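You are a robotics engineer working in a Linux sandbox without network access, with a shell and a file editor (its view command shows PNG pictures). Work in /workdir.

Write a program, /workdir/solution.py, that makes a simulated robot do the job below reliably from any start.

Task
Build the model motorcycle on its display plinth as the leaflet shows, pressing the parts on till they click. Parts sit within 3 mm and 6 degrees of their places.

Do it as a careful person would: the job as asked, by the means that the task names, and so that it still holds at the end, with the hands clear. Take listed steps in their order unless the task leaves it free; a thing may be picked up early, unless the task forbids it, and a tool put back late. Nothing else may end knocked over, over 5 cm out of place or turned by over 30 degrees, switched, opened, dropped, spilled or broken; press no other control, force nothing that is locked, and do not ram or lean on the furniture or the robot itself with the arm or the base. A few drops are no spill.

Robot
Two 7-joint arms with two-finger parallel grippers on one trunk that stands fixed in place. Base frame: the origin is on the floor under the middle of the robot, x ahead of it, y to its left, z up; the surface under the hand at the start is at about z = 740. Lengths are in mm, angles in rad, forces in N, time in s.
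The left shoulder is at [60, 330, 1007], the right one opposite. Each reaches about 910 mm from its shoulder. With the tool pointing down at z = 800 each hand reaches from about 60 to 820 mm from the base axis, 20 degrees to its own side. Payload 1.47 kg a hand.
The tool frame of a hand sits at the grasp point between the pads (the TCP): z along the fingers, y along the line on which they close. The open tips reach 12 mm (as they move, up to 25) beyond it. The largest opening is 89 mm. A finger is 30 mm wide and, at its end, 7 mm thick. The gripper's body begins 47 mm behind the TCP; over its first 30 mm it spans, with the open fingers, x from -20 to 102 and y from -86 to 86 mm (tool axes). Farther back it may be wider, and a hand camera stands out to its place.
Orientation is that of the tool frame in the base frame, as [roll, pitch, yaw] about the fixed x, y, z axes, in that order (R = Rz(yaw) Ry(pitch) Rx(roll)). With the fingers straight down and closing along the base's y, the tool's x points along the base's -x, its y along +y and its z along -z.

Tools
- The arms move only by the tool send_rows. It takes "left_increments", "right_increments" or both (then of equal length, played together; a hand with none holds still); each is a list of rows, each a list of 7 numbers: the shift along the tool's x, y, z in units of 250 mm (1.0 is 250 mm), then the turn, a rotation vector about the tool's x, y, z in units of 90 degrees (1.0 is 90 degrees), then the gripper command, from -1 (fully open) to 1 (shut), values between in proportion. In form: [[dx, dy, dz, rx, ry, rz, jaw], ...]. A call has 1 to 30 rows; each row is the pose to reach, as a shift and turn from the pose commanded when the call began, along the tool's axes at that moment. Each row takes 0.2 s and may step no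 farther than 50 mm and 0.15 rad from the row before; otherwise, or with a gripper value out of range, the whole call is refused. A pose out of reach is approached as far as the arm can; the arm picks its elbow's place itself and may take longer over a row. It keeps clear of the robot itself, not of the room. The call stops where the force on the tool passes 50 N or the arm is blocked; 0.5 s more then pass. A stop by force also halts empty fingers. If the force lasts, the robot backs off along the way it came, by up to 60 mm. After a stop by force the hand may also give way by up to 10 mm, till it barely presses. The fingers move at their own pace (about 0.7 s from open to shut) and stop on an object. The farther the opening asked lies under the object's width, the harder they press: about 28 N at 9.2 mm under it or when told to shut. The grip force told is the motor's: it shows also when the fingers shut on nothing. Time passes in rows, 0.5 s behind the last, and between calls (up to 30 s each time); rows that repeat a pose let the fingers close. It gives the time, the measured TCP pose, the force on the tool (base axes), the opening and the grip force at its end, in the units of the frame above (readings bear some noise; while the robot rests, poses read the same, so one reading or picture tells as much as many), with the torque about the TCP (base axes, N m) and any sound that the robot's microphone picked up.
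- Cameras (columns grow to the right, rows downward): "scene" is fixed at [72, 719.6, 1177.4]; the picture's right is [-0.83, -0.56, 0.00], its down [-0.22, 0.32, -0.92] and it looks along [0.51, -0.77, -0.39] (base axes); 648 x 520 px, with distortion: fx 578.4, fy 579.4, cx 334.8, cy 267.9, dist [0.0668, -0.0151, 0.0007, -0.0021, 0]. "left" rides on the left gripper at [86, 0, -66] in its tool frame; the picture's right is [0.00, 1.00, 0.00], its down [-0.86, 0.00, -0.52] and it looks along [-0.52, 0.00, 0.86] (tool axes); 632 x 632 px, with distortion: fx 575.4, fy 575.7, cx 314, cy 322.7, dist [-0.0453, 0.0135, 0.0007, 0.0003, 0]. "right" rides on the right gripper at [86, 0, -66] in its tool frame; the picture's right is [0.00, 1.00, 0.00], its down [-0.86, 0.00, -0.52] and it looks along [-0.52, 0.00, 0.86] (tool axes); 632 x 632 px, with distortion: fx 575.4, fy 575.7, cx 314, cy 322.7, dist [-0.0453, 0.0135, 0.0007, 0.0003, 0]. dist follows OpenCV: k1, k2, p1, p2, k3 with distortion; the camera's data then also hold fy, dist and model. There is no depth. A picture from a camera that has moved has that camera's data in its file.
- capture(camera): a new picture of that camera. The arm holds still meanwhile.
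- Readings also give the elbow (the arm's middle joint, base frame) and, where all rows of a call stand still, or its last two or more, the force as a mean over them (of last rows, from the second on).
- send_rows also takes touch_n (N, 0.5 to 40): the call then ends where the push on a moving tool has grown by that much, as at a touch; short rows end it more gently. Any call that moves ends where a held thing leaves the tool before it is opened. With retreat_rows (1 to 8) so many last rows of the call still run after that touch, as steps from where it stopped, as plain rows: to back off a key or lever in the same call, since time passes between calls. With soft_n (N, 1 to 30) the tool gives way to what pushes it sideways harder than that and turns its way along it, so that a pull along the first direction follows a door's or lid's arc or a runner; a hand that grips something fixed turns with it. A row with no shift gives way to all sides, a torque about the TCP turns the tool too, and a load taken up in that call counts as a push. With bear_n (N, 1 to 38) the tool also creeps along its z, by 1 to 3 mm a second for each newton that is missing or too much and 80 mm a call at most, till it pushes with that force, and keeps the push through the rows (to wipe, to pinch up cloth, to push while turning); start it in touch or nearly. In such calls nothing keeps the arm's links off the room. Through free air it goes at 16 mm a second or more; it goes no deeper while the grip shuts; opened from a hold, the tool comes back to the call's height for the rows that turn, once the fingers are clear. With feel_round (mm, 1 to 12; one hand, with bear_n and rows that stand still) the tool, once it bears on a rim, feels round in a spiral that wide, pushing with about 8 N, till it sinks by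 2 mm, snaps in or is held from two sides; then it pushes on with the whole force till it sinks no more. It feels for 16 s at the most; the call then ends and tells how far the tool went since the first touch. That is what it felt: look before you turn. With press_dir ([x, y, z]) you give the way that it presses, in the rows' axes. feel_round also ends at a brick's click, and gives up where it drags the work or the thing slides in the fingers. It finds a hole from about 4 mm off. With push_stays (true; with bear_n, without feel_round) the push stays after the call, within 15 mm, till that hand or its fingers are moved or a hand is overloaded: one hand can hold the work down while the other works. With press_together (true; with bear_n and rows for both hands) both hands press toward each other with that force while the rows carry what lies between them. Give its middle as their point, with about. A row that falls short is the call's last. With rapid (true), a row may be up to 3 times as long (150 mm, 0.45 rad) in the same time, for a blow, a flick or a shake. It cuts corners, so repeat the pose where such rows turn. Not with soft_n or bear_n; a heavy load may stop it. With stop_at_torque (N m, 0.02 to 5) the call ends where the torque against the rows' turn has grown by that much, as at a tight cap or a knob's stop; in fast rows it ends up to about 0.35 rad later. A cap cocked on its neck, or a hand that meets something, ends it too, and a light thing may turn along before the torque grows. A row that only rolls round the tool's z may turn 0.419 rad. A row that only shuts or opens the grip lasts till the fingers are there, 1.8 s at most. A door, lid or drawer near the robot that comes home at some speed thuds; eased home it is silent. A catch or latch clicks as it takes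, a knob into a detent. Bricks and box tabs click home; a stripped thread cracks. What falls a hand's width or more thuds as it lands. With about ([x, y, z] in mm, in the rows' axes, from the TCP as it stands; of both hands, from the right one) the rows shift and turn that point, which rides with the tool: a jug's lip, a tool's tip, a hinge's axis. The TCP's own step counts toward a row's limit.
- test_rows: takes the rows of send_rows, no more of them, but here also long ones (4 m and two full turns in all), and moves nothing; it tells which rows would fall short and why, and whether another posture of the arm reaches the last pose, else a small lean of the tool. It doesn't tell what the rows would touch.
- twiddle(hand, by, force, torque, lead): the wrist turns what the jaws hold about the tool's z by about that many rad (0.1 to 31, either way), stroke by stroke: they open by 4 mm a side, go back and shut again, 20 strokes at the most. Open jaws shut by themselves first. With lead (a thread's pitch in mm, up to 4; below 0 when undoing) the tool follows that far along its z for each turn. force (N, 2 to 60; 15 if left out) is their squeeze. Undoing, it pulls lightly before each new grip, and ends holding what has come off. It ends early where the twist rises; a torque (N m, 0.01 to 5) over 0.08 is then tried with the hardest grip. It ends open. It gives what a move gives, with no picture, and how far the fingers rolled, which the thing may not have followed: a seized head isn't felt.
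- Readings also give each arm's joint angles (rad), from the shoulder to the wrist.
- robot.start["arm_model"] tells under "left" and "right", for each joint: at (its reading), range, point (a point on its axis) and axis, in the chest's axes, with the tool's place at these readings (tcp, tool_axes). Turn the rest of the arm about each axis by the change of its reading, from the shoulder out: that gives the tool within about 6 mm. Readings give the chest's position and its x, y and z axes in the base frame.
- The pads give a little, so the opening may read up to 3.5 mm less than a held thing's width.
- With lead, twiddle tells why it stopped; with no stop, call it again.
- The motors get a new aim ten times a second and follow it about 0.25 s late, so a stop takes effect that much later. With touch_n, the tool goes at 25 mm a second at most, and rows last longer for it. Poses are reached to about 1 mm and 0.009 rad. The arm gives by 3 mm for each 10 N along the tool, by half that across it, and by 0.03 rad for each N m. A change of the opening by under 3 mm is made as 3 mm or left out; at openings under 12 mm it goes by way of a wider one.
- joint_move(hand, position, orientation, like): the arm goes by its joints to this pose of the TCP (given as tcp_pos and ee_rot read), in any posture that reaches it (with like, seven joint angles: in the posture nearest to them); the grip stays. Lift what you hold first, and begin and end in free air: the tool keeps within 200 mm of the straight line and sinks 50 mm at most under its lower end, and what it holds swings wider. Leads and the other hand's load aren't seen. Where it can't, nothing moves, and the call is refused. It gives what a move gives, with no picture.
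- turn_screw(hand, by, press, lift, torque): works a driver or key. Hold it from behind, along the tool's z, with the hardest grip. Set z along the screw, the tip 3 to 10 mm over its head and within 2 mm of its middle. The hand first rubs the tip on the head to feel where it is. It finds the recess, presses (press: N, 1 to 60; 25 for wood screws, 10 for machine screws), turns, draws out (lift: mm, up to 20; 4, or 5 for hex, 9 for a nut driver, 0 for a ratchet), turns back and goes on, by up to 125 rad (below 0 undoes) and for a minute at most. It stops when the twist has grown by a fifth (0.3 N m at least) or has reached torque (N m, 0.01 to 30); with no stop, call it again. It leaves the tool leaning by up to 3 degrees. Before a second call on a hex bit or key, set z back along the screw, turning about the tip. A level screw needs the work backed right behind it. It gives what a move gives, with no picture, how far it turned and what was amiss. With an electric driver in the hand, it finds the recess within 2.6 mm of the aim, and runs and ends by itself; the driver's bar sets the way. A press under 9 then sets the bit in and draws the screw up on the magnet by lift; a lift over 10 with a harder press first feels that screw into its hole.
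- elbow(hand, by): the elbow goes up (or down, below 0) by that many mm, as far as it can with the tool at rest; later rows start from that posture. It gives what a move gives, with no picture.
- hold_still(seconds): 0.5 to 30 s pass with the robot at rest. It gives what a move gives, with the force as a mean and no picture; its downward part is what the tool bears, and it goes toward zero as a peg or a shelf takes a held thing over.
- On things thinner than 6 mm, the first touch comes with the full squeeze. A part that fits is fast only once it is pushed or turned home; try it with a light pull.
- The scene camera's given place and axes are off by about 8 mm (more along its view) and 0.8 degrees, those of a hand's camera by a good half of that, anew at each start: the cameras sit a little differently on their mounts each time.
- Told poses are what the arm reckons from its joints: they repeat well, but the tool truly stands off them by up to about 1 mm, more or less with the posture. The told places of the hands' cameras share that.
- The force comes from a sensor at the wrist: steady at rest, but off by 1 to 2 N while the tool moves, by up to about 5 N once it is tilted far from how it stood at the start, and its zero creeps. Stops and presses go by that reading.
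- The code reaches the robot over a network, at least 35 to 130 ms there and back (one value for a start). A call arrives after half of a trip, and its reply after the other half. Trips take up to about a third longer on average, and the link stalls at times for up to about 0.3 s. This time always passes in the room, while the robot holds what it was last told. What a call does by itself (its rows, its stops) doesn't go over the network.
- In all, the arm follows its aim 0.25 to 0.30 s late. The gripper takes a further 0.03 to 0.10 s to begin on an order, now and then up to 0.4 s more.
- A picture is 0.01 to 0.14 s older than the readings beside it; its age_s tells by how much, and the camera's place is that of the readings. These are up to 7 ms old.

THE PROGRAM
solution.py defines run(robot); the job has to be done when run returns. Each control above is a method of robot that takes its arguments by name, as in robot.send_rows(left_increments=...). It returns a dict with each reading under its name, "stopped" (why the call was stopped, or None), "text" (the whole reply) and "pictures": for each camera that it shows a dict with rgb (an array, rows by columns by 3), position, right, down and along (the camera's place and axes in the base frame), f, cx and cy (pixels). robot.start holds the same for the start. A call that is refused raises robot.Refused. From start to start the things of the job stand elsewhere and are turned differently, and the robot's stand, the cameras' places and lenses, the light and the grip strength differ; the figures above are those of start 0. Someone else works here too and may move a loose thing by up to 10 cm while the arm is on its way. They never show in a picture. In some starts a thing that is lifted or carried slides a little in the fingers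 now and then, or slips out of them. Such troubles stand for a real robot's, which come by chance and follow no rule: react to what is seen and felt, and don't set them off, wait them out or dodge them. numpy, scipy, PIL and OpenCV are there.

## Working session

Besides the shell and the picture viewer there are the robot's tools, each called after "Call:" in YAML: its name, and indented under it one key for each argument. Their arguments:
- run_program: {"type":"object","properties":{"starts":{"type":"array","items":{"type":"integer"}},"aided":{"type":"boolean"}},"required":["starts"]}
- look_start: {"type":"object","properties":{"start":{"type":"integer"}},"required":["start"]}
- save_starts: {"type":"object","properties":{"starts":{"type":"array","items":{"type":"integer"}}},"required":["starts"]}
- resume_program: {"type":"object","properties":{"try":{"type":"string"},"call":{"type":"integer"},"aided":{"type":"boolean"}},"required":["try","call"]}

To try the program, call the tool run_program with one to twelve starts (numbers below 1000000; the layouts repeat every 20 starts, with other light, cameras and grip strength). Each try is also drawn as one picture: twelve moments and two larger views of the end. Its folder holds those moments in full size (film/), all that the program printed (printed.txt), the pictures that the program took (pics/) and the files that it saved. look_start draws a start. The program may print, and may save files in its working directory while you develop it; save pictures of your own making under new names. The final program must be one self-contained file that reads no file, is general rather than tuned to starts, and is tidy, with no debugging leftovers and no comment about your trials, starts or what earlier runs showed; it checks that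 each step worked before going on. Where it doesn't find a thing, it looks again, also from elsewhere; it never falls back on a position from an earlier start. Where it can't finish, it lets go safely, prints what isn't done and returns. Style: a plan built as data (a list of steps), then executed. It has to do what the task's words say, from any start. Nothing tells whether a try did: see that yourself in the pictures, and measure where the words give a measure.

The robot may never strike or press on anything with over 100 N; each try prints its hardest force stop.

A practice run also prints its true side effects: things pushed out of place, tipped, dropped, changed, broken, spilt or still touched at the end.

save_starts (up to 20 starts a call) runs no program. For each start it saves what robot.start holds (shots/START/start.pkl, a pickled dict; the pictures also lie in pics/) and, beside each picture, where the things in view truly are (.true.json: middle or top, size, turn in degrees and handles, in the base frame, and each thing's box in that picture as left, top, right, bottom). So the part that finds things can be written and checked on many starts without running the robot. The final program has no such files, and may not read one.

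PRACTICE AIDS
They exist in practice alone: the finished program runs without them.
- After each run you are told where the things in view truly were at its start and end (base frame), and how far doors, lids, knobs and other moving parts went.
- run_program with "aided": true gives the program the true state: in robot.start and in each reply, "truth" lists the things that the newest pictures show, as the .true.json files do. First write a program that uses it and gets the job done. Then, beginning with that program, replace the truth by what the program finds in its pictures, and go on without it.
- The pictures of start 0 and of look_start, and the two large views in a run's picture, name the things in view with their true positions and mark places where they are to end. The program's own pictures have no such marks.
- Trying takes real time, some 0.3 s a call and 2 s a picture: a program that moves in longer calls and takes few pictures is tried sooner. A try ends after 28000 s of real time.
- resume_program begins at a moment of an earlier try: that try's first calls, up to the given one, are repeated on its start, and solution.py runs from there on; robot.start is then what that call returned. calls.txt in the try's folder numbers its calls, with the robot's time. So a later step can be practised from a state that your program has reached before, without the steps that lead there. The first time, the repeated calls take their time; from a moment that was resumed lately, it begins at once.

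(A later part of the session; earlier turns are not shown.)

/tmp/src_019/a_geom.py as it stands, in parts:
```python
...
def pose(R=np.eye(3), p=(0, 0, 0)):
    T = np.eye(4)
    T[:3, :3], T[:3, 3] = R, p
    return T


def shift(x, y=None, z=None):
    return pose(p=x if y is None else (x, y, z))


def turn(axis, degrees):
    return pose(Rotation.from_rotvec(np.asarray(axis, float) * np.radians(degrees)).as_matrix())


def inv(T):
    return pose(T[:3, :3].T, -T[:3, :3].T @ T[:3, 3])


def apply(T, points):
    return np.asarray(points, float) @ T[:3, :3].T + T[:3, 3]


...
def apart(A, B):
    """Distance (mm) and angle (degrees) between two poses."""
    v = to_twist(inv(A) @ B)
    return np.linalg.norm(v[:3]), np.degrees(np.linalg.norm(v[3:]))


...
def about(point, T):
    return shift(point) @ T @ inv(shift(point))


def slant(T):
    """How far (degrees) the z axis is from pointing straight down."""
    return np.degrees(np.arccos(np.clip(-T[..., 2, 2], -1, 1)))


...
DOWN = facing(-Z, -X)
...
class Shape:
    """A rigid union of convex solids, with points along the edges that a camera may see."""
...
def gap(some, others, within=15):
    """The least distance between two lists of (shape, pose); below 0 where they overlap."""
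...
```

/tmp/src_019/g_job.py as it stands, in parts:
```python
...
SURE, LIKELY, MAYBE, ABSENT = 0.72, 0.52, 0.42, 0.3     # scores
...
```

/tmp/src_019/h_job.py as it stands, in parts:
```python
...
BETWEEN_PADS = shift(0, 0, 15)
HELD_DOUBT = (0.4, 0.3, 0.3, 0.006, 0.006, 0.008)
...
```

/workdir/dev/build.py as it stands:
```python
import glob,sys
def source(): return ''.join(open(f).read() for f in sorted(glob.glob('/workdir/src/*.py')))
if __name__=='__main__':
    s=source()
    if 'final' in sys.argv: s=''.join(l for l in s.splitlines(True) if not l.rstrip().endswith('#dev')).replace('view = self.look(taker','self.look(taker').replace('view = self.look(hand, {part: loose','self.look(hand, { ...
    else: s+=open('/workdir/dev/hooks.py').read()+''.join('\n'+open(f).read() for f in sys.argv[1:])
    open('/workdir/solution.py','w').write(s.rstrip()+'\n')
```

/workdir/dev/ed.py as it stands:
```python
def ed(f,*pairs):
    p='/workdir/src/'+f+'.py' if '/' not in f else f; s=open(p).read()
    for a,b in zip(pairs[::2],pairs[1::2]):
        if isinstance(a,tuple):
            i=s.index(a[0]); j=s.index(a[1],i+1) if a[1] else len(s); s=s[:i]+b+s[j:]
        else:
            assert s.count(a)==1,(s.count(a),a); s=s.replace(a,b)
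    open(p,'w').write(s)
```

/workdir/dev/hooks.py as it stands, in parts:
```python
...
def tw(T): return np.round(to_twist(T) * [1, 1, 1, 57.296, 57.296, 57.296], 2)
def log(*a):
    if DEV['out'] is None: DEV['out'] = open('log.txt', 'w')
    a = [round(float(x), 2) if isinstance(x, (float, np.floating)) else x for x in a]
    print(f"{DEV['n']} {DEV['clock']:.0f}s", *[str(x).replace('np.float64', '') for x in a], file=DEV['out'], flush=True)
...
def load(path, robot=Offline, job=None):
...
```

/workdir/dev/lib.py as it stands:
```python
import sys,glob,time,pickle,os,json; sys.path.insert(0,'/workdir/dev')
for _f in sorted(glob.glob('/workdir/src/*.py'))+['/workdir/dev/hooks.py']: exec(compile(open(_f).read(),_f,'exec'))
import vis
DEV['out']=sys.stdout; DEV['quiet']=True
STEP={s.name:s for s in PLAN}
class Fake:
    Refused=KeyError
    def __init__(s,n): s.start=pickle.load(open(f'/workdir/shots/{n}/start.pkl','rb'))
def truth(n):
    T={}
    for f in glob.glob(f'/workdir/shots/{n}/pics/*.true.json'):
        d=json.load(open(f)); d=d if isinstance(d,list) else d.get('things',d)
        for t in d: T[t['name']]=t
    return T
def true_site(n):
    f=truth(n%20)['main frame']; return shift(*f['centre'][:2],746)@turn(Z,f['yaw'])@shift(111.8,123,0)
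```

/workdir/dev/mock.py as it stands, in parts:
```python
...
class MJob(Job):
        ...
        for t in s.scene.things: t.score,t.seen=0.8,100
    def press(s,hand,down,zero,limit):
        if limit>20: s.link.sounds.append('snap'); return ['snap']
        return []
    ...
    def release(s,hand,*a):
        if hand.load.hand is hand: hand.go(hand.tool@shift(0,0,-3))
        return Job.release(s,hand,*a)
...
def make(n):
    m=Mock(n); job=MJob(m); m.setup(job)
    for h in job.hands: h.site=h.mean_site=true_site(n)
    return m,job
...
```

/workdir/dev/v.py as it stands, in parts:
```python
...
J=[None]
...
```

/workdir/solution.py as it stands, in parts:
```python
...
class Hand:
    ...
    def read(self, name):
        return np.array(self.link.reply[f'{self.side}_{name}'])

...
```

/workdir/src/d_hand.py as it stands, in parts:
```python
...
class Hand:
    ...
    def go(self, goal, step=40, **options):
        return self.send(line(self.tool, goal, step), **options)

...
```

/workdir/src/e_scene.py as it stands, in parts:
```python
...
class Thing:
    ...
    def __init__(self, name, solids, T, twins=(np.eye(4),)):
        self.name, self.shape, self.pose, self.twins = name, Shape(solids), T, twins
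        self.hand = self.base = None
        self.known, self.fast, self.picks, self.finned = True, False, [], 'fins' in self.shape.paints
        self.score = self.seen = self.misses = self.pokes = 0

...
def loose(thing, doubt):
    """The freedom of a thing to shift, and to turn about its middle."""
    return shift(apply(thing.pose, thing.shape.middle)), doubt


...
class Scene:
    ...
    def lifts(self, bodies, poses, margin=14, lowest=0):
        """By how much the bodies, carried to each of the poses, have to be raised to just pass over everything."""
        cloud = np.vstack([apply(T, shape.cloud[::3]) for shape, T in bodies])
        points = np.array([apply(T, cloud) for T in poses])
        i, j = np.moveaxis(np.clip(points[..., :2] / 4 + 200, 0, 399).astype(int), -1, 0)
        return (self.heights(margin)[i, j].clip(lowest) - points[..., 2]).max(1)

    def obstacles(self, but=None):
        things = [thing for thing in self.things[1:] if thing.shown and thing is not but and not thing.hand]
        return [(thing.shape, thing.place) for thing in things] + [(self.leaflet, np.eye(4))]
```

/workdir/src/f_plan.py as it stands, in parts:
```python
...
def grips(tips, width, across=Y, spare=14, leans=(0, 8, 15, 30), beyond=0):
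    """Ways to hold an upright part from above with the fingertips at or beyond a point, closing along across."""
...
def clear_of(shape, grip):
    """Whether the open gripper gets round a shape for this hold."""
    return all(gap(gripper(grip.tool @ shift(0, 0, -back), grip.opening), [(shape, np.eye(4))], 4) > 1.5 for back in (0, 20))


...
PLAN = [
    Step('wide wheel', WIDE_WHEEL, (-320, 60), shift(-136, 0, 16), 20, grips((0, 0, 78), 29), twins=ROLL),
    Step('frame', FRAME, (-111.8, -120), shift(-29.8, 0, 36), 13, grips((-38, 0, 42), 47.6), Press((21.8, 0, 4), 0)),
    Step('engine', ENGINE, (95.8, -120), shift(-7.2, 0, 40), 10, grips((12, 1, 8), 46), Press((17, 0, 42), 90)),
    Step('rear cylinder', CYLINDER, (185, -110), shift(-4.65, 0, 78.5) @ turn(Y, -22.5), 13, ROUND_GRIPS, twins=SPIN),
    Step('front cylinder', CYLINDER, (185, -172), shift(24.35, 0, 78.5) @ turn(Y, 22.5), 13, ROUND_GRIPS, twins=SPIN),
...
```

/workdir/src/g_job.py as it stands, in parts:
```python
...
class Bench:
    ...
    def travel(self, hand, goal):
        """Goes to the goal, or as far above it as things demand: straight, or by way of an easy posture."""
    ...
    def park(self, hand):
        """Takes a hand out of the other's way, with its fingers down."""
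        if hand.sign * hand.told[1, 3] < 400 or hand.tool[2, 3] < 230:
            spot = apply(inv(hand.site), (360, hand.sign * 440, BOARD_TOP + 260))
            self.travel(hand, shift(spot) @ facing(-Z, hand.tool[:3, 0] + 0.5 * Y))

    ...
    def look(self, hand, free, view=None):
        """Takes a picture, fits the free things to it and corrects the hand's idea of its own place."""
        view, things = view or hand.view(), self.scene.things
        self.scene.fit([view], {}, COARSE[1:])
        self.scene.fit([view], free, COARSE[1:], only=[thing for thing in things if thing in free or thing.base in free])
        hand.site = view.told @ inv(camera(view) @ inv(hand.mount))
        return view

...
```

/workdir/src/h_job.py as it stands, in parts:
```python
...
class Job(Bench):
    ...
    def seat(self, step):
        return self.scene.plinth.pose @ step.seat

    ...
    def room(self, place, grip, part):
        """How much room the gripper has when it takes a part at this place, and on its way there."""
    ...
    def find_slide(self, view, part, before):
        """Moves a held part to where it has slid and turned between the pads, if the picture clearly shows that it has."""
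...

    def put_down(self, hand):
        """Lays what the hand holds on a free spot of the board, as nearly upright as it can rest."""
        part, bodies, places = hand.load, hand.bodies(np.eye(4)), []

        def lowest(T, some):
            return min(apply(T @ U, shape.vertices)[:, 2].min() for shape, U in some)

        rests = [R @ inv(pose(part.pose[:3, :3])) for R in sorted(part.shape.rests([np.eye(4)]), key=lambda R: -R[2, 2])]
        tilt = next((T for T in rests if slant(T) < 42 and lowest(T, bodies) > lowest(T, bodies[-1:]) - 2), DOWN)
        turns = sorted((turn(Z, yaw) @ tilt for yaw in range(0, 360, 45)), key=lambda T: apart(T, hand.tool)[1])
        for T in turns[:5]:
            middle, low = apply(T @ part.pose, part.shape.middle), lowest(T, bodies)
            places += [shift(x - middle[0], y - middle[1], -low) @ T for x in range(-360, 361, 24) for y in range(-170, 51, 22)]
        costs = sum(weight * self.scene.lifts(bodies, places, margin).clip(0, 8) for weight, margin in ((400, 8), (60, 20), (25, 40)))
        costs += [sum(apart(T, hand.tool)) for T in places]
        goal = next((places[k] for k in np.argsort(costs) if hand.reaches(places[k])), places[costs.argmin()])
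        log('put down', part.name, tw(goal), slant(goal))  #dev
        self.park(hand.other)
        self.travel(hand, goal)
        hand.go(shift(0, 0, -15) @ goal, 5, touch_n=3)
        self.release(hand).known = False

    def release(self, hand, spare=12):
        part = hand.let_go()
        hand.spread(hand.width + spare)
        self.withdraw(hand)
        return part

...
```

```bash
cd /workdir/dev; cat > e.py <<'E'
from ed import ed
ed('h_job',
 ("    def put_down(self", "    def release(self"),
 '''    def free_spots(self, hand):
        """Poses of the tool, the best first, in which what it holds rests on the board, as nearly upright as it can."""
        part, bodies, spots = hand.load, hand.bodies(np.eye(4)), []

        def lowest(T, some):
            return min(apply(T @ U, shape.vertices)[:, 2].min() for shape, U in some)

        rests = [R @ inv(pose(part.pose[:3, :3])) for R in sorted(part.shape.rests([np.eye(4)]), key=lambda R: -R[2, 2])]
        tilt = next((T for T in rests if slant(T) < 42 and lowest(T, bodies) > lowest(T, bodies[-1:]) - 2), DOWN)
        for T in sorted((turn(Z, yaw) @ tilt for yaw in range(0, 360, 45)), key=lambda T: apart(T, hand.tool)[1])[:5]:
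            middle, low = apply(T @ part.pose, part.shape.middle), lowest(T, bodies)
            spots += [shift(x - middle[0], y - middle[1], -low) @ T for x in range(-360, 361, 24) for y in range(-170, 51, 22)]
        costs = sum(weight * self.scene.lifts(bodies, spots, margin).clip(0, 8) for weight, margin in ((400, 8), (60, 20), (25, 40)))
        return [spots[k] for k in np.argsort(costs + [sum(apart(T, hand.tool)) for T in spots])]

    def put_down(self, hand):
        """Puts what the hand holds back where the kit had it, or else on a free spot."""
        part, around = hand.load, self.scene.obstacles() + self.scene.floors
        homes = sorted((part.home @ twin @ inv(part.pose) for twin in part.twins), key=slant)
        spots = [T for T in homes if slant(T) < 42 and gap(hand.bodies(T), around) > -2] + self.free_spots(hand)
        goal = next(filter(hand.reaches, spots), spots[0])
        log('put down', part.name, tw(goal), slant(goal))  #dev
        self.park(hand.other)
        self.travel(hand, goal)
        hand.go(shift(0, 0, -15) @ goal, 5, touch_n=3)
        self.release(hand).known = False

''')
ed('e_scene', "        self.name, self.shape, self.pose, self.twins = name, Shape(solids), T, twins", "        self.name, self.shape, self.home, self.pose, self.twins = name, Shape(solids), T, T, twins")
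ed('/workdir/dev/mock.py', "    def press(s,", "    def find_slide(s,*a): pass\n    def press(s,")
E
python e.py; cat > t2.py <<'E'
from mock import *
m,job=make(1)
for p in job.parts.values(): print(p.name,round(gap([(p.shape,p.home)],job.scene.obstacles(p)+job.scene.floors),1))
for s in PLAN[:12]:
    p=job.parts[s.name]; p.pose,p.base=s.seat,job.scene.plinth
s=STEP['lamp']; p=job.parts['lamp']; c=(5,0,27.85)
for roll in (0,20,40,55,65):
    out=[]
    for lean in (-75,-58,-45,-30,-15,0,15,30,45,58,75):
        r=[]
        for g in grips(c,28,leans=(0,),beyond=8):
            g=g._replace(tool=about(c,turn(X,roll)@turn(Y,lean))@g.tool); r.append(round(min(job.room(job.seat(s),g,p), 9 if clear_of(p.shape,g) else -99)))
        out.append(r)
    print(roll,out)
E
python t2.py
```

```text
wide wheel -0.4
frame 0.0
engine 0.0
rear cylinder -0.0
front cylinder -0.0
exhaust 0.0
backbone 0.0
fender -1.7
saddle -0.0
tank -0.0
narrow wheel -0.4
fork 0.0
lamp 0.0
handlebar 0.0
right pannier -0.0
left pannier -0.0
pillion pad -0.0
0 [[-11, -10], [-11, -6], [-7, -3], [3, 3], [6, 6], [5, 5], [5, 5], [7, 7], [7, 7], [7, 7], [7, 7]]
20 [[-13, -13], [-11, -4], [-8, -3], [1, 1], [1, 1], [3, 3], [3, 3], [3, 3], [1, 1], [0, 0], [0, 0]]
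40 [[-16, -16], [-12, -3], [-11, -3], [-3, -3], [-1, -1], [-2, -2], [0, 0], [-1, -1], [-3, -3], [-3, -3], [-3, -3]]
55 [[-99, -99], [-99, -99], [-99, -99], [-99, -99], [-99, -99], [-99, -99], [-99, -99], [-99, -99], [-99, -99], [-99, -99], [-99, -99]]
65 [[-99, -99], [-99, -99], [-99, -99], [-99, -99], [-99, -99], [-99, -99], [-99, -99], [-99, -99], [-99, -99], [-99, -99], [-99, -99]]
```

```bash
cd /workdir/dev; cat > e.py <<'E'
from ed import ed
ed('f_plan', "leans=(30, 45, 58, 66, 75), beyond=3)\n", """leans=(30, 45, 58, 66, 75), beyond=3)
LAMP_GRIPS = grips((6, 0, 18), 28) + grips((5, 0, 27.85), 28, leans=(45, 58, 66, 75), beyond=7)
""", "6, grips((6, 0, 18), 28), Press", "6, LAMP_GRIPS, Press")
E
python e.py;  (python mock.py 0 1 2 3 4 5 6 7 > /tmp/m0.txt &  python mock2.py 1 'rear cylinder' 'front cylinder' fork backbone 'wide wheel' 'narrow wheel'; wait; cat /tmp/m0.txt)
```

```text
9 rear cylinder 1 [-1.   0.1  0.1] 342 (40, -120) ok pickr368 t 33 cpu 2
10 rear cylinder 2 [ 0.  0. -1.] 51 (40, -120) ok pickr32 hr t 61 cpu 15
16 rear cylinder 3 [0. 0. 1.] 112 (40, -120) ok pickl0 t 24 cpu 2
18 rear cylinder 4 [ 0.2  0.4 -0.9] 152 (40, -120) ok pickr31 hr t 64 cpu 10
5 front cylinder 1 [-1.   0.1  0.1] 147 (40, -120) ok pickl348 t 35 cpu 2
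16 front cylinder 2 [ 0.  0. -1.] 197 (40, -120) ok pickl32 hl t 48 cpu 22
1 front cylinder 3 [0. 0. 1.] 271 (40, -120) ok pickr0 t 28 cpu 2
0 front cylinder 4 [ 0.2  0.4 -0.9] 193 (40, -120) ok pickl31 hl t 57 cpu 11
2 fork 1 [-0.1  1.  -0.1] 163 (-17, -138) ok pickl19 hl t 66 cpu 3
6 fork 2 [-0.1 -1.  -0.1] 73 (-66, -153) ok pickl54 hl t 68 cpu 3
1 fork 3 [-0.6  0.  -0.8] 174 (-34, -139) ok pickl9 hl t 70 cpu 3
5 fork 4 [-0.5 -0.5 -0.7] 260 (145, -131) ok pickr9 hr t 79 cpu 3
14 fork 5 [-0.5  0.5 -0.7] 349 (35, -158) ok pickl9 hl sl sl sl t 76 cpu 3
3 fork 6 [0.9 0.  0.5] 224 (29, -165) ok pickr180 t 53 cpu 2
15 fork 7 [0.7 0.7 0.4] 14 (94, -145) ok pickl55 hl t 76 cpu 4
18 fork 8 [ 0.7 -0.7  0.4] 22 (32, -151) ok pickl9 hl sl sl sl t 69 cpu 3
4 fork 9 [-0.8  0.   0.6] 93 (60, -135) ok pickr90 t 57 cpu 2
  !! short left [ -97.04 -138.75  162.55 -125.81  -83.48  -92.35]
11 backbone 1 [-0.  1. -0.] 302 (-100, -130) ok pickl84 hl t 57 cpu 4
11 backbone 2 [-0. -1. -0.] 183 (-100, -130) ok pickl68 hl t 50 cpu 5
10 backbone 3 [-0.2  0.   1. ] 271 (-100, -130) ok pickr0 t 32 cpu 1
1 backbone 4 [ 0.2 -0.7 -0.6] 295 (-100, -130) ok pickr94 hr t 61 cpu 4
2 backbone 5 [ 0.2  0.7 -0.6] 245 (-100, -130) ok pickl84 hl t 41 cpu 3
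15 backbone 6 [-0.1  0.5  0.8] 68 (-100, -130) ok pickl12 t 26 cpu 5
15 backbone 7 [-0.1 -0.5  0.8] 288 (-100, -130) ok pickr11 t 22 cpu 5
7 backbone 8 [ 0.3  0.5 -0.8] 29 (-100, -130) ok pickl56 hl sl sl sl sr t 51 cpu 4
3 backbone 9 [ 0.3 -0.5 -0.8] 307 (-100, -130) ok pickr40 hr hl t 87 cpu 6
13 backbone 10 [ 0.3  0.1 -0.9] 315 (-100, -130) ok pickl39 hl t 55 cpu 5
17 backbone 11 [-0.9  0.  -0.3] 169 (-100, -130) ok pickl36 hl t 43 cpu 5
  !! gap -14.5 left [  33.64 -113.93   73.91   -2.05  171.01  -12.47] step 8
  !! gap -7.3 left [  33.64 -113.93   82.25   -2.05  171.01  -12.47] step 8
  !! gap -1.5 left [  33.64 -113.93   90.58   -2.05  171.01  -12.47] step 8
  !! gap -9.2 left [  33.64 -113.93  125.28   -2.05  171.01  -12.47] step 35
  !! gap -2.7 left [  33.64 -113.93  159.97   -2.05  171.01  -12.47] step 35
12 wide wheel 1 [-0.1 -1.   0.1] 2 (40, -120) ok pickl63 hl t 51 cpu 3
  !! gap -14.5 left [  38.01 -122.55  111.24 -160.24  -78.15   -5.25] step 8
  !! gap -12.2 left [  38.01 -122.55  119.57 -160.24  -78.15   -5.25] step 8
  !! gap -6.3 left [  38.01 -122.55  127.9  -160.24  -78.15   -5.25] step 8
5 wide wheel 2 [-0.4  0.   0.9] 232 (40, -120) ok pickl20 t 33 cpu 1
19 narrow wheel 1 [-0.1 -1.   0.2] 77 (79, -136) ok pickl62 hl t 52 cpu 3
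5 narrow wheel 2 [0.3 0.  0.9] 346 (59, -137) ok pickr0 t 21 cpu 1
layout 0 [655.01   2.67 -84.  ]
    rear cylinder laid left cost 68.0
    backbone laid right cost 110.0
    tank laid left cost 110.0
    fork laid right cost 90.0
    lamp laid right cost 48.0
    handlebar laid right cost 90.0
  time 409 cpu 25
layout 1 [ 560.5  -114.95  -86.  ]
  time 380 cpu 22
layout 2 [ 583.98 -140.08  -93.  ]
  time 382 cpu 22
layout 3 [ 598.02 -178.02  -92.  ]
    left pannier laid left cost 48.0
  time 391 cpu 22
layout 4 [594.01 -10.33 -84.  ]
  time 382 cpu 21
layout 5 [577.93  36.36 -89.  ]
  time 394 cpu 21
layout 6 [561.93 -20.64 -89.  ]
  time 386 cpu 20
layout 7 [558.5   -2.95 -86.  ]
  time 381 cpu 20
```

```bash
cd /workdir/dev; cat > t.py <<'E'
from v import *
import lib
def go(f):
    J[0],(v,)=load(f,job=J[0]); job=J[0]; p=next(h.load for h in job.hands if h.load); P=p.pose
    off=v.hand is not p.hand
    job.look(v.hand,{p:loose(p,OFFERED_DOUBT) if off else (BETWEEN_PADS,HELD_DOUBT)},v)
    if p.score<SURE or 'all' in sys.argv:
        print(f[8:],round(p.score,2),p.seen,end=' '); job.find_slide(v,p,P)
for run in sys.argv[1:]:
    for f in sorted(glob.glob(f'../runs/{run}/s*_v_*.pkl')):
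        if not any(w in f for w in ('laid','after','found')): go(f)
E
python t.py 019_start19 019_start8 019_start2 019_start3 > /tmp/m0.txt & python t.py 018_start8 018_start11 019_start7 018_start6; wait; cat /tmp/m0.txt
```

```text
018_start8/s010_v_frame.pkl 0.45 1340 55 0s slid? 5.45 3.15 0.76 [1.4  0.14 4.44 1.26 3.67 0.49]
018_start11/s013_v_engine.pkl 0.71 615 69 0s slid? 10.14 1.0 0.71 [ 0.    0.03  0.   -0.08 -0.   -0.03]
018_start11/s014_v_engine.pkl 0.71 478 71 0s slid? 8.98 1.02 0.72 [ 0.    0.01 -0.   -0.03 -0.   -0.01]
018_start11/s052_v_tank.pkl 0.66 277 236 0s slid? 5.92 1.01 0.66 [-0.23  0.04 -0.04  0.29  0.33  0.03]
018_start11/s053_v_tank.pkl 0.58 281 238 0s slid? 4.74 1.22 0.65 [-0.12 -0.04 -0.62  0.3   2.71  0.08]
018_start11/s062_v_fork.pkl 0.65 494 279 0s slid? 7.84 1.01 0.66 [ 0.02  0.02 -0.02 -0.02 -0.01  0.04]
018_start11/s063_v_fork.pkl 0.65 460 281 0s slid? 7.47 1.01 0.65 [-0.02 -0.03  0.02 -0.02  0.01 -0.07]
018_start11/s067_v_lamp.pkl 0.59 160 318 0s slid? 3.7 1.57 0.75 [ 0.28 -0.03 -0.19  8.57 -0.3  -2.04]
018_start11/s068_v_lamp.pkl 0.65 158 320 0s slid? 4.41 1.47 0.8 [ 0.51 -0.23 -0.45 11.48 -1.22 -2.4 ]
018_start11/s069_v_lamp.pkl 0.6 158 327 0s slid? 3.76 1.6 0.77 [ 0.35 -0.29 -0.3  11.88 -0.9  -1.75]
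018_start11/s070_v_lamp.pkl 0.66 156 329 0s slid? 4.47 1.42 0.79 [ 0.63 -0.24 -0.55 11.17 -1.5  -2.74]
019_start7/s061_v_tank.pkl 0.69 345 319 0s slid? 7.28 1.0 0.69 [ 0.3  -0.01 -0.38 -0.24 -0.34 -0.65]
019_start7/s087_v_handlebar.pkl 0.69 403 482 0s slid? 7.83 1.08 0.72 [-0.02  0.06 -1.36 -0.01 -0.91  0.08]
019_start7/s088_v_handlebar.pkl 0.72 405 485 0s slid? 8.42 1.1 0.76 [-0.19  0.01 -1.19  0.05 -1.1   0.03]
019_start7/s095_v_right_pannier.pkl 0.69 327 529 0s slid? 6.97 1.05 0.7 [ 0.18 -0.03 -0.42 -0.01 -1.17  0.04]
018_start6/s007_v_wide_wheel.pkl 0.72 248 44 0s slid? 6.6 1.01 0.72 [ 24.67  -0.05  10.54  -0.04 -45.94  -0.11]
018_start6/s008_v_wide_wheel.pkl 0.72 252 46 0s slid? 6.6 1.01 0.72 [  8.69   0.01   1.12   0.01 -14.7   -0.09]
018_start6/s057_v_tank.pkl 0.69 336 267 0s slid? 7.21 1.02 0.7 [-0.23  0.06 -0.    0.02 -0.84 -0.08]
018_start6/s058_v_tank.pkl 0.72 336 269 0s slid? 7.61 1.01 0.72 [-0.21  0.05 -0.03  0.16 -0.85  0.02]
018_start6/s083_v_right_pannier.pkl 0.69 433 421 0s slid? 8.15 1.03 0.7 [ 0.24 -0.03 -0.19 -0.19 -1.35 -0.18]
019_start19/s078_v_lamp.pkl 0.7 154 404 0s slid? 5.02 1.08 0.72 [-0.31  0.17  0.25 -0.24  0.87 -1.6 ]
019_start19/s092_v_right_pannier.pkl 0.31 276 490 0s slid? 0.17 41.59 0.7 [ 15.56   0.07   2.37   0.37 -65.15   2.33]
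019_start19/s100_v_right_pannier.pkl 0.68 306 531 0s slid? 6.68 1.04 0.69 [ 0.21 -0.   -0.47  0.1  -1.11  0.13]
019_start8/s018_v_engine.pkl 0.66 516 110 0s slid? 8.23 1.01 0.66 [ 0.01 -0.01  0.02  0.03  0.07  0.02]
019_start8/s019_v_engine.pkl 0.71 518 113 0s slid? 9.24 1.0 0.71 [ 0.   -0.01  0.01  0.03  0.03  0.01]
019_start8/s020_v_engine.pkl 0.67 313 115 0s slid? 6.6 1.0 0.67 [ 0.01 -0.05  0.    0.23  0.04 -0.06]
019_start8/s036_v_exhaust.pkl 0.67 656 186 0s slid? 9.38 1.01 0.67 [-0.09 -0.16  0.37  0.16  0.69  0.02]
019_start8/s044_v_backbone_offered.pkl 0.22 406 221 0s slid? 0.2 52.37 0.82 [-1.65 -0.9   3.59  0.5  -4.74 -3.02]
019_start8/s045_v_backbone_offered.pkl 0.32 522 223 0s slid? 0.38 30.12 0.81 [-0.52 -1.03  3.38  3.19 -3.45 -1.54]
019_start8/s046_v_backbone.pkl 0.56 456 224 0s slid? 5.52 1.12 0.58 [ 1.19 -0.03 -0.46  1.92 -3.4   0.81]
019_start8/s047_v_backbone_offered.pkl 0.26 406 232 0s slid? 0.2 51.59 0.8 [ 3.4  -1.16 -1.69  3.02 -6.26  1.85]
019_start8/s048_v_backbone_offered.pkl 0.27 410 234 0s slid? 0.2 53.82 0.77 [ 3.69 -2.77 -1.5   1.21 -6.26  2.77]
019_start8/s049_v_backbone.pkl 0.55 446 235 0s slid? 5.35 1.03 0.55 [-10.85   0.44   7.76  -0.23   2.53   0.73]
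019_start8/s050_v_backbone_offered.pkl 0.23 475 243 0s slid? 0.22 28.25 0.59 [ 23.42  -2.4  -20.55  -0.73 -24.34  -0.56]
019_start8/s051_v_backbone_offered.pkl 0.2 465 245 0s slid? 0.22 12.69 0.42 [ 19.5   -3.09 -19.7   -6.32 -23.85  -0.01]
019_start8/s052_v_backbone.pkl 0.57 457 246 0s slid? 5.67 1.0 0.57 [ 2.16 -0.32 -2.49 -0.76  0.39 -0.35]
019_start8/s053_v_backbone_offered.pkl 0.2 476 254 0s slid? 0.22 40.01 0.71 [ 27.61  -2.96 -20.04  -1.21 -22.26   4.12]
019_start8/s054_v_backbone_offered.pkl 0.21 461 256 0s slid? 0.21 6.67 0.38 [-5.51  1.8   9.65  0.41 74.98 -1.93]
019_start8/s055_v_backbone.pkl 0.54 466 257 0s slid? 5.16 1.11 0.57 [ 2.13 -1.02 -2.49 -1.22  0.57  0.15]
019_start8/s056_v_backbone_offered.pkl 0.22 467 265 0s slid? 0.22 39.7 0.7 [ 26.35  -2.48 -19.67  -0.67 -21.17   4.1 ]
019_start8/s057_v_backbone_offered.pkl 0.21 454 267 0s slid? 0.21 46.57 0.71 [ 25.36  -4.18 -17.44  -1.08 -20.73   3.93]
019_start8/s058_v_backbone.pkl 0.55 453 268 0s slid? 5.34 1.19 0.58 [-13.11  -0.03   9.21  -1.37   3.88   1.18]
019_start8/s059_v_backbone_offered.pkl 0.21 460 276 0s slid? 0.21 37.52 0.68 [ 25.03  -3.16 -17.75  -2.2  -21.73   4.59]
019_start8/s060_v_backbone_offered.pkl 0.2 449 278 0s slid? 0.21 37.7 0.63 [ 24.9   -3.84 -17.41  -3.   -21.99   3.88]
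019_start8/s061_v_backbone.pkl 0.53 453 279 0s slid? 4.94 1.07 0.55 [ 0.93 -0.41 -0.97 -0.92 -0.2   0.12]
019_start8/s062_v_backbone_offered.pkl 0.21 473 287 0s slid? 0.22 36.33 0.67 [ 24.69  -0.93 -19.72  -0.83 -21.26   4.18]
019_start8/s063_v_backbone_offered.pkl 0.2 452 289 0s slid? 0.21 42.29 0.67 [ 24.53  -3.83 -17.92  -2.31 -20.87   4.28]
019_start8/s064_v_backbone.pkl 0.54 454 290 0s slid? 5.08 1.09 0.56 [ 0.88 -0.31 -1.01 -0.72  0.07 -0.03]
019_start8/s065_v_backbone_offered.pkl 0.17 455 298 0s slid? 0.21 42.31 0.72 [ 25.06  -2.59 -16.69  -0.88 -23.69   4.31]
019_start8/s066_v_backbone_offered.pkl 0.2 456 300 0s slid? 0.21 47.96 0.72 [ 25.69  -3.87 -16.58  -0.9  -24.48   4.05]
019_start8/s067_v_backbone.pkl 0.57 449 301 0s slid? 5.8 1.03 0.58 [ 0.09 -0.14 -0.02 -0.32  0.14  0.05]
019_start8/s068_v_backbone_offered.pkl 0.21 393 309 0s slid? 0.2 49.72 0.76 [ 24.93  -2.21 -19.07   1.03 -22.4    3.98]
019_start8/s069_v_backbone_offered.pkl 0.18 450 311 0s slid? 0.21 54.43 0.78 [ 23.02  -3.62 -16.75   0.92 -20.53   3.43]
019_start8/s070_v_backbone.pkl 0.54 451 312 0s slid? 5.09 1.05 0.54 [-11.9    3.79  32.38  -0.63  19.77  -1.52]
019_start8/s071_v_backbone_offered.pkl 0.2 438 320 0s slid? 0.21 50.59 0.8 [ 20.72  -2.94 -15.37   0.15 -18.53   3.04]
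019_start8/s072_v_backbone_offered.pkl 0.23 441 322 0s slid? 0.21 53.4 0.77 [ 19.69  -0.65 -14.32   0.81 -17.29   3.  ]
019_start2/s061_v_tank.pkl 0.72 343 313 0s slid? 7.76 1.01 0.72 [-0.1   0.06 -0.15  0.03 -0.55 -0.07]
019_start2/s091_v_handlebar.pkl 0.7 385 510 0s slid? 7.91 1.01 0.71 [ 0.05  0.01 -0.06  0.01  0.01  0.01]
019_start2/s101_v_right_pannier.pkl 0.57 235 570 0s slid? 4.14 1.02 0.58 [ 1.06  0.33 -0.58 -0.39 -5.62 -0.56]
019_start2/s102_v_right_pannier.pkl 0.57 237 571 0s slid? 4.09 1.09 0.6 [ 1.32  0.43 -1.1  -0.41 -5.78 -0.91]
019_start2/s104_v_right_pannier_offered.pkl 0.72 236 581 0s slid? 6.39 0.99 0.71 [-0.03  0.18  0.37 -0.35  0.2  -0.15]
019_start2/s105_v_right_pannier.pkl 0.6 339 593 0s slid? 5.51 1.07 0.63 [-0.93  0.19  0.99 -0.01  0.3  -0.03]
019_start2/s106_v_right_pannier.pkl 0.41 329 597 0s slid? 2.01 2.17 0.52 [ 12.35   0.06  -4.11   0.31 -50.47   0.2 ]
019_start2/s107_v_right_pannier.pkl 0.43 330 599 0s slid? 2.34 2.07 0.54 [ 12.41   0.09  -3.94   0.47 -50.66   0.23]
019_start2/s108_v_right_pannier_offered.pkl 0.38 158 605 0s slid? 1.0 3.36 0.57 [  9.91  -2.84  -2.19   2.   -47.78  -0.72]
019_start2/s109_v_right_pannier_offered.pkl 0.39 179 607 0s slid? 1.14 3.71 0.62 [ 11.     1.88   0.8   -4.77 -43.79  -3.48]
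019_start2/s110_v_right_pannier.pkl 0.44 332 608 0s slid? 2.62 1.86 0.57 [ 11.11   0.03  13.53  -0.42 -75.16  -0.21]
019_start2/s111_v_right_pannier_offered.pkl 0.36 161 616 0s slid? 0.78 4.55 0.58 [ 12.4    3.06  -2.29   2.34 -52.3   -1.59]
019_start2/s112_v_right_pannier_offered.pkl 0.41 179 618 0s slid? 1.48 3.43 0.67 [  8.9    2.94   0.86  -2.88 -45.2    1.95]
019_start2/s113_v_right_pannier.pkl 0.44 327 619 0s slid? 2.54 1.95 0.54 [ 1.6   0.33 -1.91 -0.12  6.41 -0.08]
019_start2/s114_v_right_pannier_offered.pkl 0.38 159 627 0s slid? 1.05 3.45 0.59 [ 10.75   1.44  -1.95   1.95 -49.87  -2.06]
019_start2/s115_v_right_pannier_offered.pkl 0.36 177 629 0s slid? 0.74 6.98 0.68 [  8.09   0.09   1.02  -2.47 -45.19   0.77]
019_start2/s116_v_right_pannier.pkl 0.45 330 630 0s slid? 2.65 1.84 0.57 [ 11.01   0.11  13.58  -0.35 -75.23  -0.01]
019_start2/s117_v_right_pannier_offered.pkl 0.4 158 638 0s slid? 1.21 2.92 0.58 [ 10.01  -3.05  -1.26   2.25 -48.82  -1.98]
019_start2/s118_v_right_pannier_offered.pkl 0.39 177 640 0s slid? 1.14 4.48 0.67 [  8.56   0.22   1.29  -2.82 -46.09   1.79]
019_start2/s119_v_right_pannier.pkl 0.44 330 641 0s slid? 2.63 1.92 0.54 [ 1.59  0.87 -1.92 -0.43  6.61 -0.41]
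019_start2/s120_v_right_pannier_offered.pkl 0.4 161 649 0s slid? 1.22 3.04 0.59 [ 11.06   0.09  -1.67   2.16 -48.94  -0.66]
019_start2/s121_v_right_pannier_offered.pkl 0.37 188 651 0s slid? 0.97 4.73 0.62 [  9.31   1.85   1.43  -2.21 -46.29   2.38]
019_start2/s122_v_right_pannier.pkl 0.43 332 652 0s slid? 2.31 2.4 0.61 [ 21.26  -1.84   1.21  -1.39 -83.05   0.7 ]
019_start2/s123_v_right_pannier_offered.pkl 0.39 161 660 0s slid? 1.15 2.67 0.55 [ 11.32   3.42  -2.85   3.16 -48.    -0.37]
019_start2/s124_v_right_pannier_offered.pkl 0.38 182 662 0s slid? 1.12 4.21 0.63 [  8.99   1.86   1.47  -3.06 -47.63   2.56]
019_start2/s125_v_right_pannier.pkl 0.43 330 663 0s slid? 2.34 2.45 0.62 [ 20.93   2.11   0.92   1.68 -84.11   0.44]
019_start2/s126_v_right_pannier_offered.pkl 0.41 158 671 0s slid? 1.32 2.73 0.58 [  9.24  -2.97  -1.86   1.74 -49.91  -1.8 ]
019_start2/s127_v_right_pannier_offered.pkl 0.41 181 673 0s slid? 1.51 3.19 0.64 [  8.39   1.6    1.21  -2.5  -47.6    1.91]
019_start2/s128_v_right_pannier.pkl 0.42 334 674 0s slid? 2.27 2.47 0.61 [ 20.61   0.36   0.8    1.31 -84.99   0.17]
019_start2/s129_v_right_pannier_offered.pkl 0.38 158 682 0s slid? 0.95 3.74 0.57 [  9.93   0.07  -2.08   2.54 -50.38  -1.14]
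019_start2/s130_v_right_pannier_offered.pkl 0.4 176 684 0s slid? 1.37 3.59 0.65 [  8.15   1.68   1.2   -2.06 -48.72   1.76]
019_start3/s004_v_wide_wheel.pkl 0.68 243 47 0s slid? 5.85 1.02 0.68 [  9.49  -0.01   1.69   0.03 -16.05  -0.02]
019_start3/s005_v_wide_wheel.pkl 0.7 242 49 0s slid? 6.21 1.0 0.7 [-0.18  0.01 -0.02 -0.02  0.33 -0.04]
019_start3/s015_v_engine.pkl 0.71 610 95 0s slid? 10.19 1.01 0.72 [ 0.07  0.04  0.08 -0.16  0.21 -0.03]
019_start3/s065_v_tank.pkl 0.71 303 403 0s slid? 7.06 1.04 0.72 [ 0.28 -0.17 -0.3   0.24  0.69  0.29]
019_start3/s078_v_fork.pkl 0.71 485 451 0s slid? 9.09 1.0 0.71 [-0.04  0.03  0.03  0.02  0.02 -0.  ]
019_start3/s083_v_lamp.pkl 0.67 163 487 0s slid? 4.74 1.07 0.69 [ 0.22 -0.06 -0.2  -0.63 -0.68  0.16]
019_start3/s089_v_handlebar.pkl 0.7 386 527 0s slid? 7.93 1.01 0.7 [ 0.04  0.03  0.03 -0.01  0.08 -0.01]
019_start3/s097_v_right_pannier.pkl 0.32 334 573 0s slid? 0.35 19.21 0.69 [ 13.13   0.13   5.76   0.27 -83.     0.64]
019_start3/s098_v_right_pannier.pkl 0.39 394 575 0s slid? 1.78 5.34 0.79 [  9.07  -0.04  -3.8   -0.09 -39.27  -0.34]
019_start3/s099_v_right_pannier_offered.pkl 0.35 201 582 0s slid? 0.69 13.39 0.86 [  8.35  -1.59  -3.69  -0.45 -39.35  -0.61]
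019_start3/s100_v_right_pannier_offered.pkl 0.39 293 584 0s slid? 1.57 6.76 0.88 [ 14.59   3.03  -3.94   0.89 -40.49   1.71]
019_start3/s101_v_right_pannier.pkl 0.35 398 590 0s slid? 0.97 9.99 0.79 [  9.09   0.09  -3.9    0.19 -36.75   0.03]
019_start3/s102_v_right_pannier_offered.pkl 0.55 215 598 0s slid? 3.67 2.6 0.88 [  3.99  -1.85  -5.97   0.19 -33.33  -0.21]
019_start3/s103_v_right_pannier_offered.pkl 0.44 245 600 0s slid? 2.18 4.98 0.88 [  1.17  -3.14  -5.13   0.51 -30.99   0.02]
019_start3/s105_v_right_pannier_offered.pkl 0.71 181 615 0s slid? 5.55 1.01 0.72 [ 0.05  0.03  0.14  0.06  0.16 -0.03]
019_start3/s108_v_right_pannier.pkl 0.33 247 630 0s slid? 0.43 13.91 0.66 [ 12.2    0.06  -1.74   0.21 -51.16   0.72]
019_start3/s109_v_right_pannier.pkl 0.37 404 632 0s slid? 1.37 6.87 0.79 [  9.68  -0.21  -4.21  -0.61 -31.08  -0.9 ]
019_start3/s110_v_right_pannier_offered.pkl 0.46 201 638 0s slid? 2.21 4.35 0.9 [  6.78   0.06  -5.35   0.41 -28.46  -0.04]
019_start3/s111_v_right_pannier_offered.pkl 0.43 250 640 0s slid? 2.06 5.25 0.89 [  2.98  -1.27  -4.37   0.85 -25.86   0.5 ]
019_start3/s116_v_right_pannier.pkl 0.34 306 670 0s slid? 0.71 8.45 0.66 [ 15.35  -0.52   3.37  -0.5  -71.9   -3.88]
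019_start3/s117_v_right_pannier.pkl 0.35 397 672 0s slid? 1.06 8.58 0.77 [  9.2   -0.63  -3.97  -0.81 -37.25  -0.88]
019_start3/s118_v_right_pannier_offered.pkl 0.29 154 679 0s slid? 0.12 51.58 0.87 [  9.82   2.94  -3.84  -0.65 -37.08   0.18]
019_start3/s119_v_right_pannier_offered.pkl 0.3 174 681 0s slid? 0.13 39.72 0.76 [  9.52  -0.25  -2.59  -3.03 -35.97   0.39]
019_start3/s120_v_right_pannier.pkl 0.34 397 682 0s slid? 0.76 10.78 0.72 [  8.72  -0.54  -3.96  -1.11 -36.8   -0.93]
019_start3/s121_v_right_pannier_offered.pkl 0.52 207 690 0s slid? 3.21 2.99 0.89 [  3.79  -1.8   -6.37  -0.1  -33.48  -0.69]
019_start3/s122_v_right_pannier_offered.pkl 0.44 254 692 0s slid? 2.2 4.84 0.87 [  1.15  -3.7   -5.28  -0.23 -30.24  -1.22]
019_start3/s124_v_right_pannier_offered.pkl 0.7 181 707 0s slid? 5.41 1.02 0.71 [ 0.01 -0.01 -0.07 -0.06  0.06 -0.14]
019_start3/s127_v_right_pannier.pkl 0.33 248 722 0s slid? 0.41 16.37 0.68 [ 12.93   0.03  -2.14  -0.36 -50.74  -1.42]
019_start3/s128_v_right_pannier.pkl 0.39 403 724 0s slid? 1.83 5.22 0.79 [  8.79   0.22  -5.01  -0.17 -22.29  -0.1 ]
019_start3/s129_v_right_pannier_offered.pkl 0.55 216 730 0s slid? 3.71 2.63 0.9 [  6.76   0.58  -4.     0.05 -20.92   0.09]
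019_start3/s130_v_right_pannier_offered.pkl 0.51 268 732 0s slid? 3.51 3.07 0.9 [  3.94  -0.1   -3.46   0.74 -17.64   1.21]
019_start3/s135_v_right_pannier.pkl 0.29 316 762 0s slid? 0.18 34.69 0.66 [ 16.5   -0.     2.43   0.37 -70.64  -0.79]
019_start3/s136_v_right_pannier.pkl 0.35 402 764 0s slid? 1.04 9.12 0.79 [  9.45  -0.15  -4.59  -0.16 -34.8   -0.47]
019_start3/s137_v_right_pannier_offered.pkl 0.49 198 770 0s slid? 2.72 3.58 0.89 [  4.13  -2.17  -5.36  -0.34 -31.98  -0.88]
019_start3/s138_v_right_pannier_offered.pkl 0.44 250 772 0s slid? 2.18 4.99 0.88 [  1.98  -2.86  -5.32   0.72 -29.31   0.26]
019_start3/s140_v_right_pannier_offered.pkl 0.71 186 787 0s slid? 5.58 1.0 0.71 [ 0.04 -0.03  0.09 -0.    0.08  0.05]
019_start3/s143_v_right_pannier.pkl 0.28 321 802 0s slid? 0.18 34.04 0.65 [ 15.86  -0.03   2.67  -0.12 -71.3   -1.04]
019_start3/s144_v_right_pannier.pkl 0.35 399 804 0s slid? 1.0 9.52 0.78 [  9.28  -0.18  -4.23  -0.43 -36.62  -0.93]
019_start3/s145_v_right_pannier_offered.pkl 0.5 195 810 0s slid? 2.75 3.54 0.89 [  4.08  -2.51  -5.44  -0.46 -33.52  -1.39]
019_start3/s146_v_right_pannier_offered.pkl 0.45 249 812 0s slid? 2.29 4.62 0.87 [  2.49  -2.71  -5.84   0.58 -30.25  -0.25]
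019_start3/s148_v_right_pannier_offered.pkl 0.72 183 827 0s slid? 5.65 1.02 0.73 [ 0.01 -0.   -0.01 -0.08 -0.01 -0.26]
019_start3/s151_v_right_pannier.pkl 0.3 248 842 0s slid? 0.16 36.35 0.63 [ 14.46  -0.57  -0.91  -0.3  -56.2   -0.97]
019_start3/s152_v_right_pannier.pkl 0.4 406 844 0s slid? 2.1 4.45 0.78 [  8.53  -0.09  -4.97  -0.3  -22.23  -0.4 ]
019_start3/s153_v_right_pannier_offered.pkl 0.56 214 850 0s slid? 3.8 2.63 0.91 [  6.4    0.48  -3.82   0.13 -21.08   0.09]
019_start3/s154_v_right_pannier_offered.pkl 0.5 269 852 0s slid? 3.33 3.27 0.89 [  3.91  -0.21  -3.22   0.61 -17.78   0.82]
019_start3/s159_v_right_pannier.pkl 0.32 250 882 0s slid? 0.29 20.51 0.64 [ 13.55  -0.01  -2.71   0.15 -49.36  -1.28]
```

```bash
cd /workdir/dev; python build.py && python -c "import ast;ast.parse(open('../solution.py').read())"; cp -r ../src /tmp/src_023
```

```text
(no output)
```

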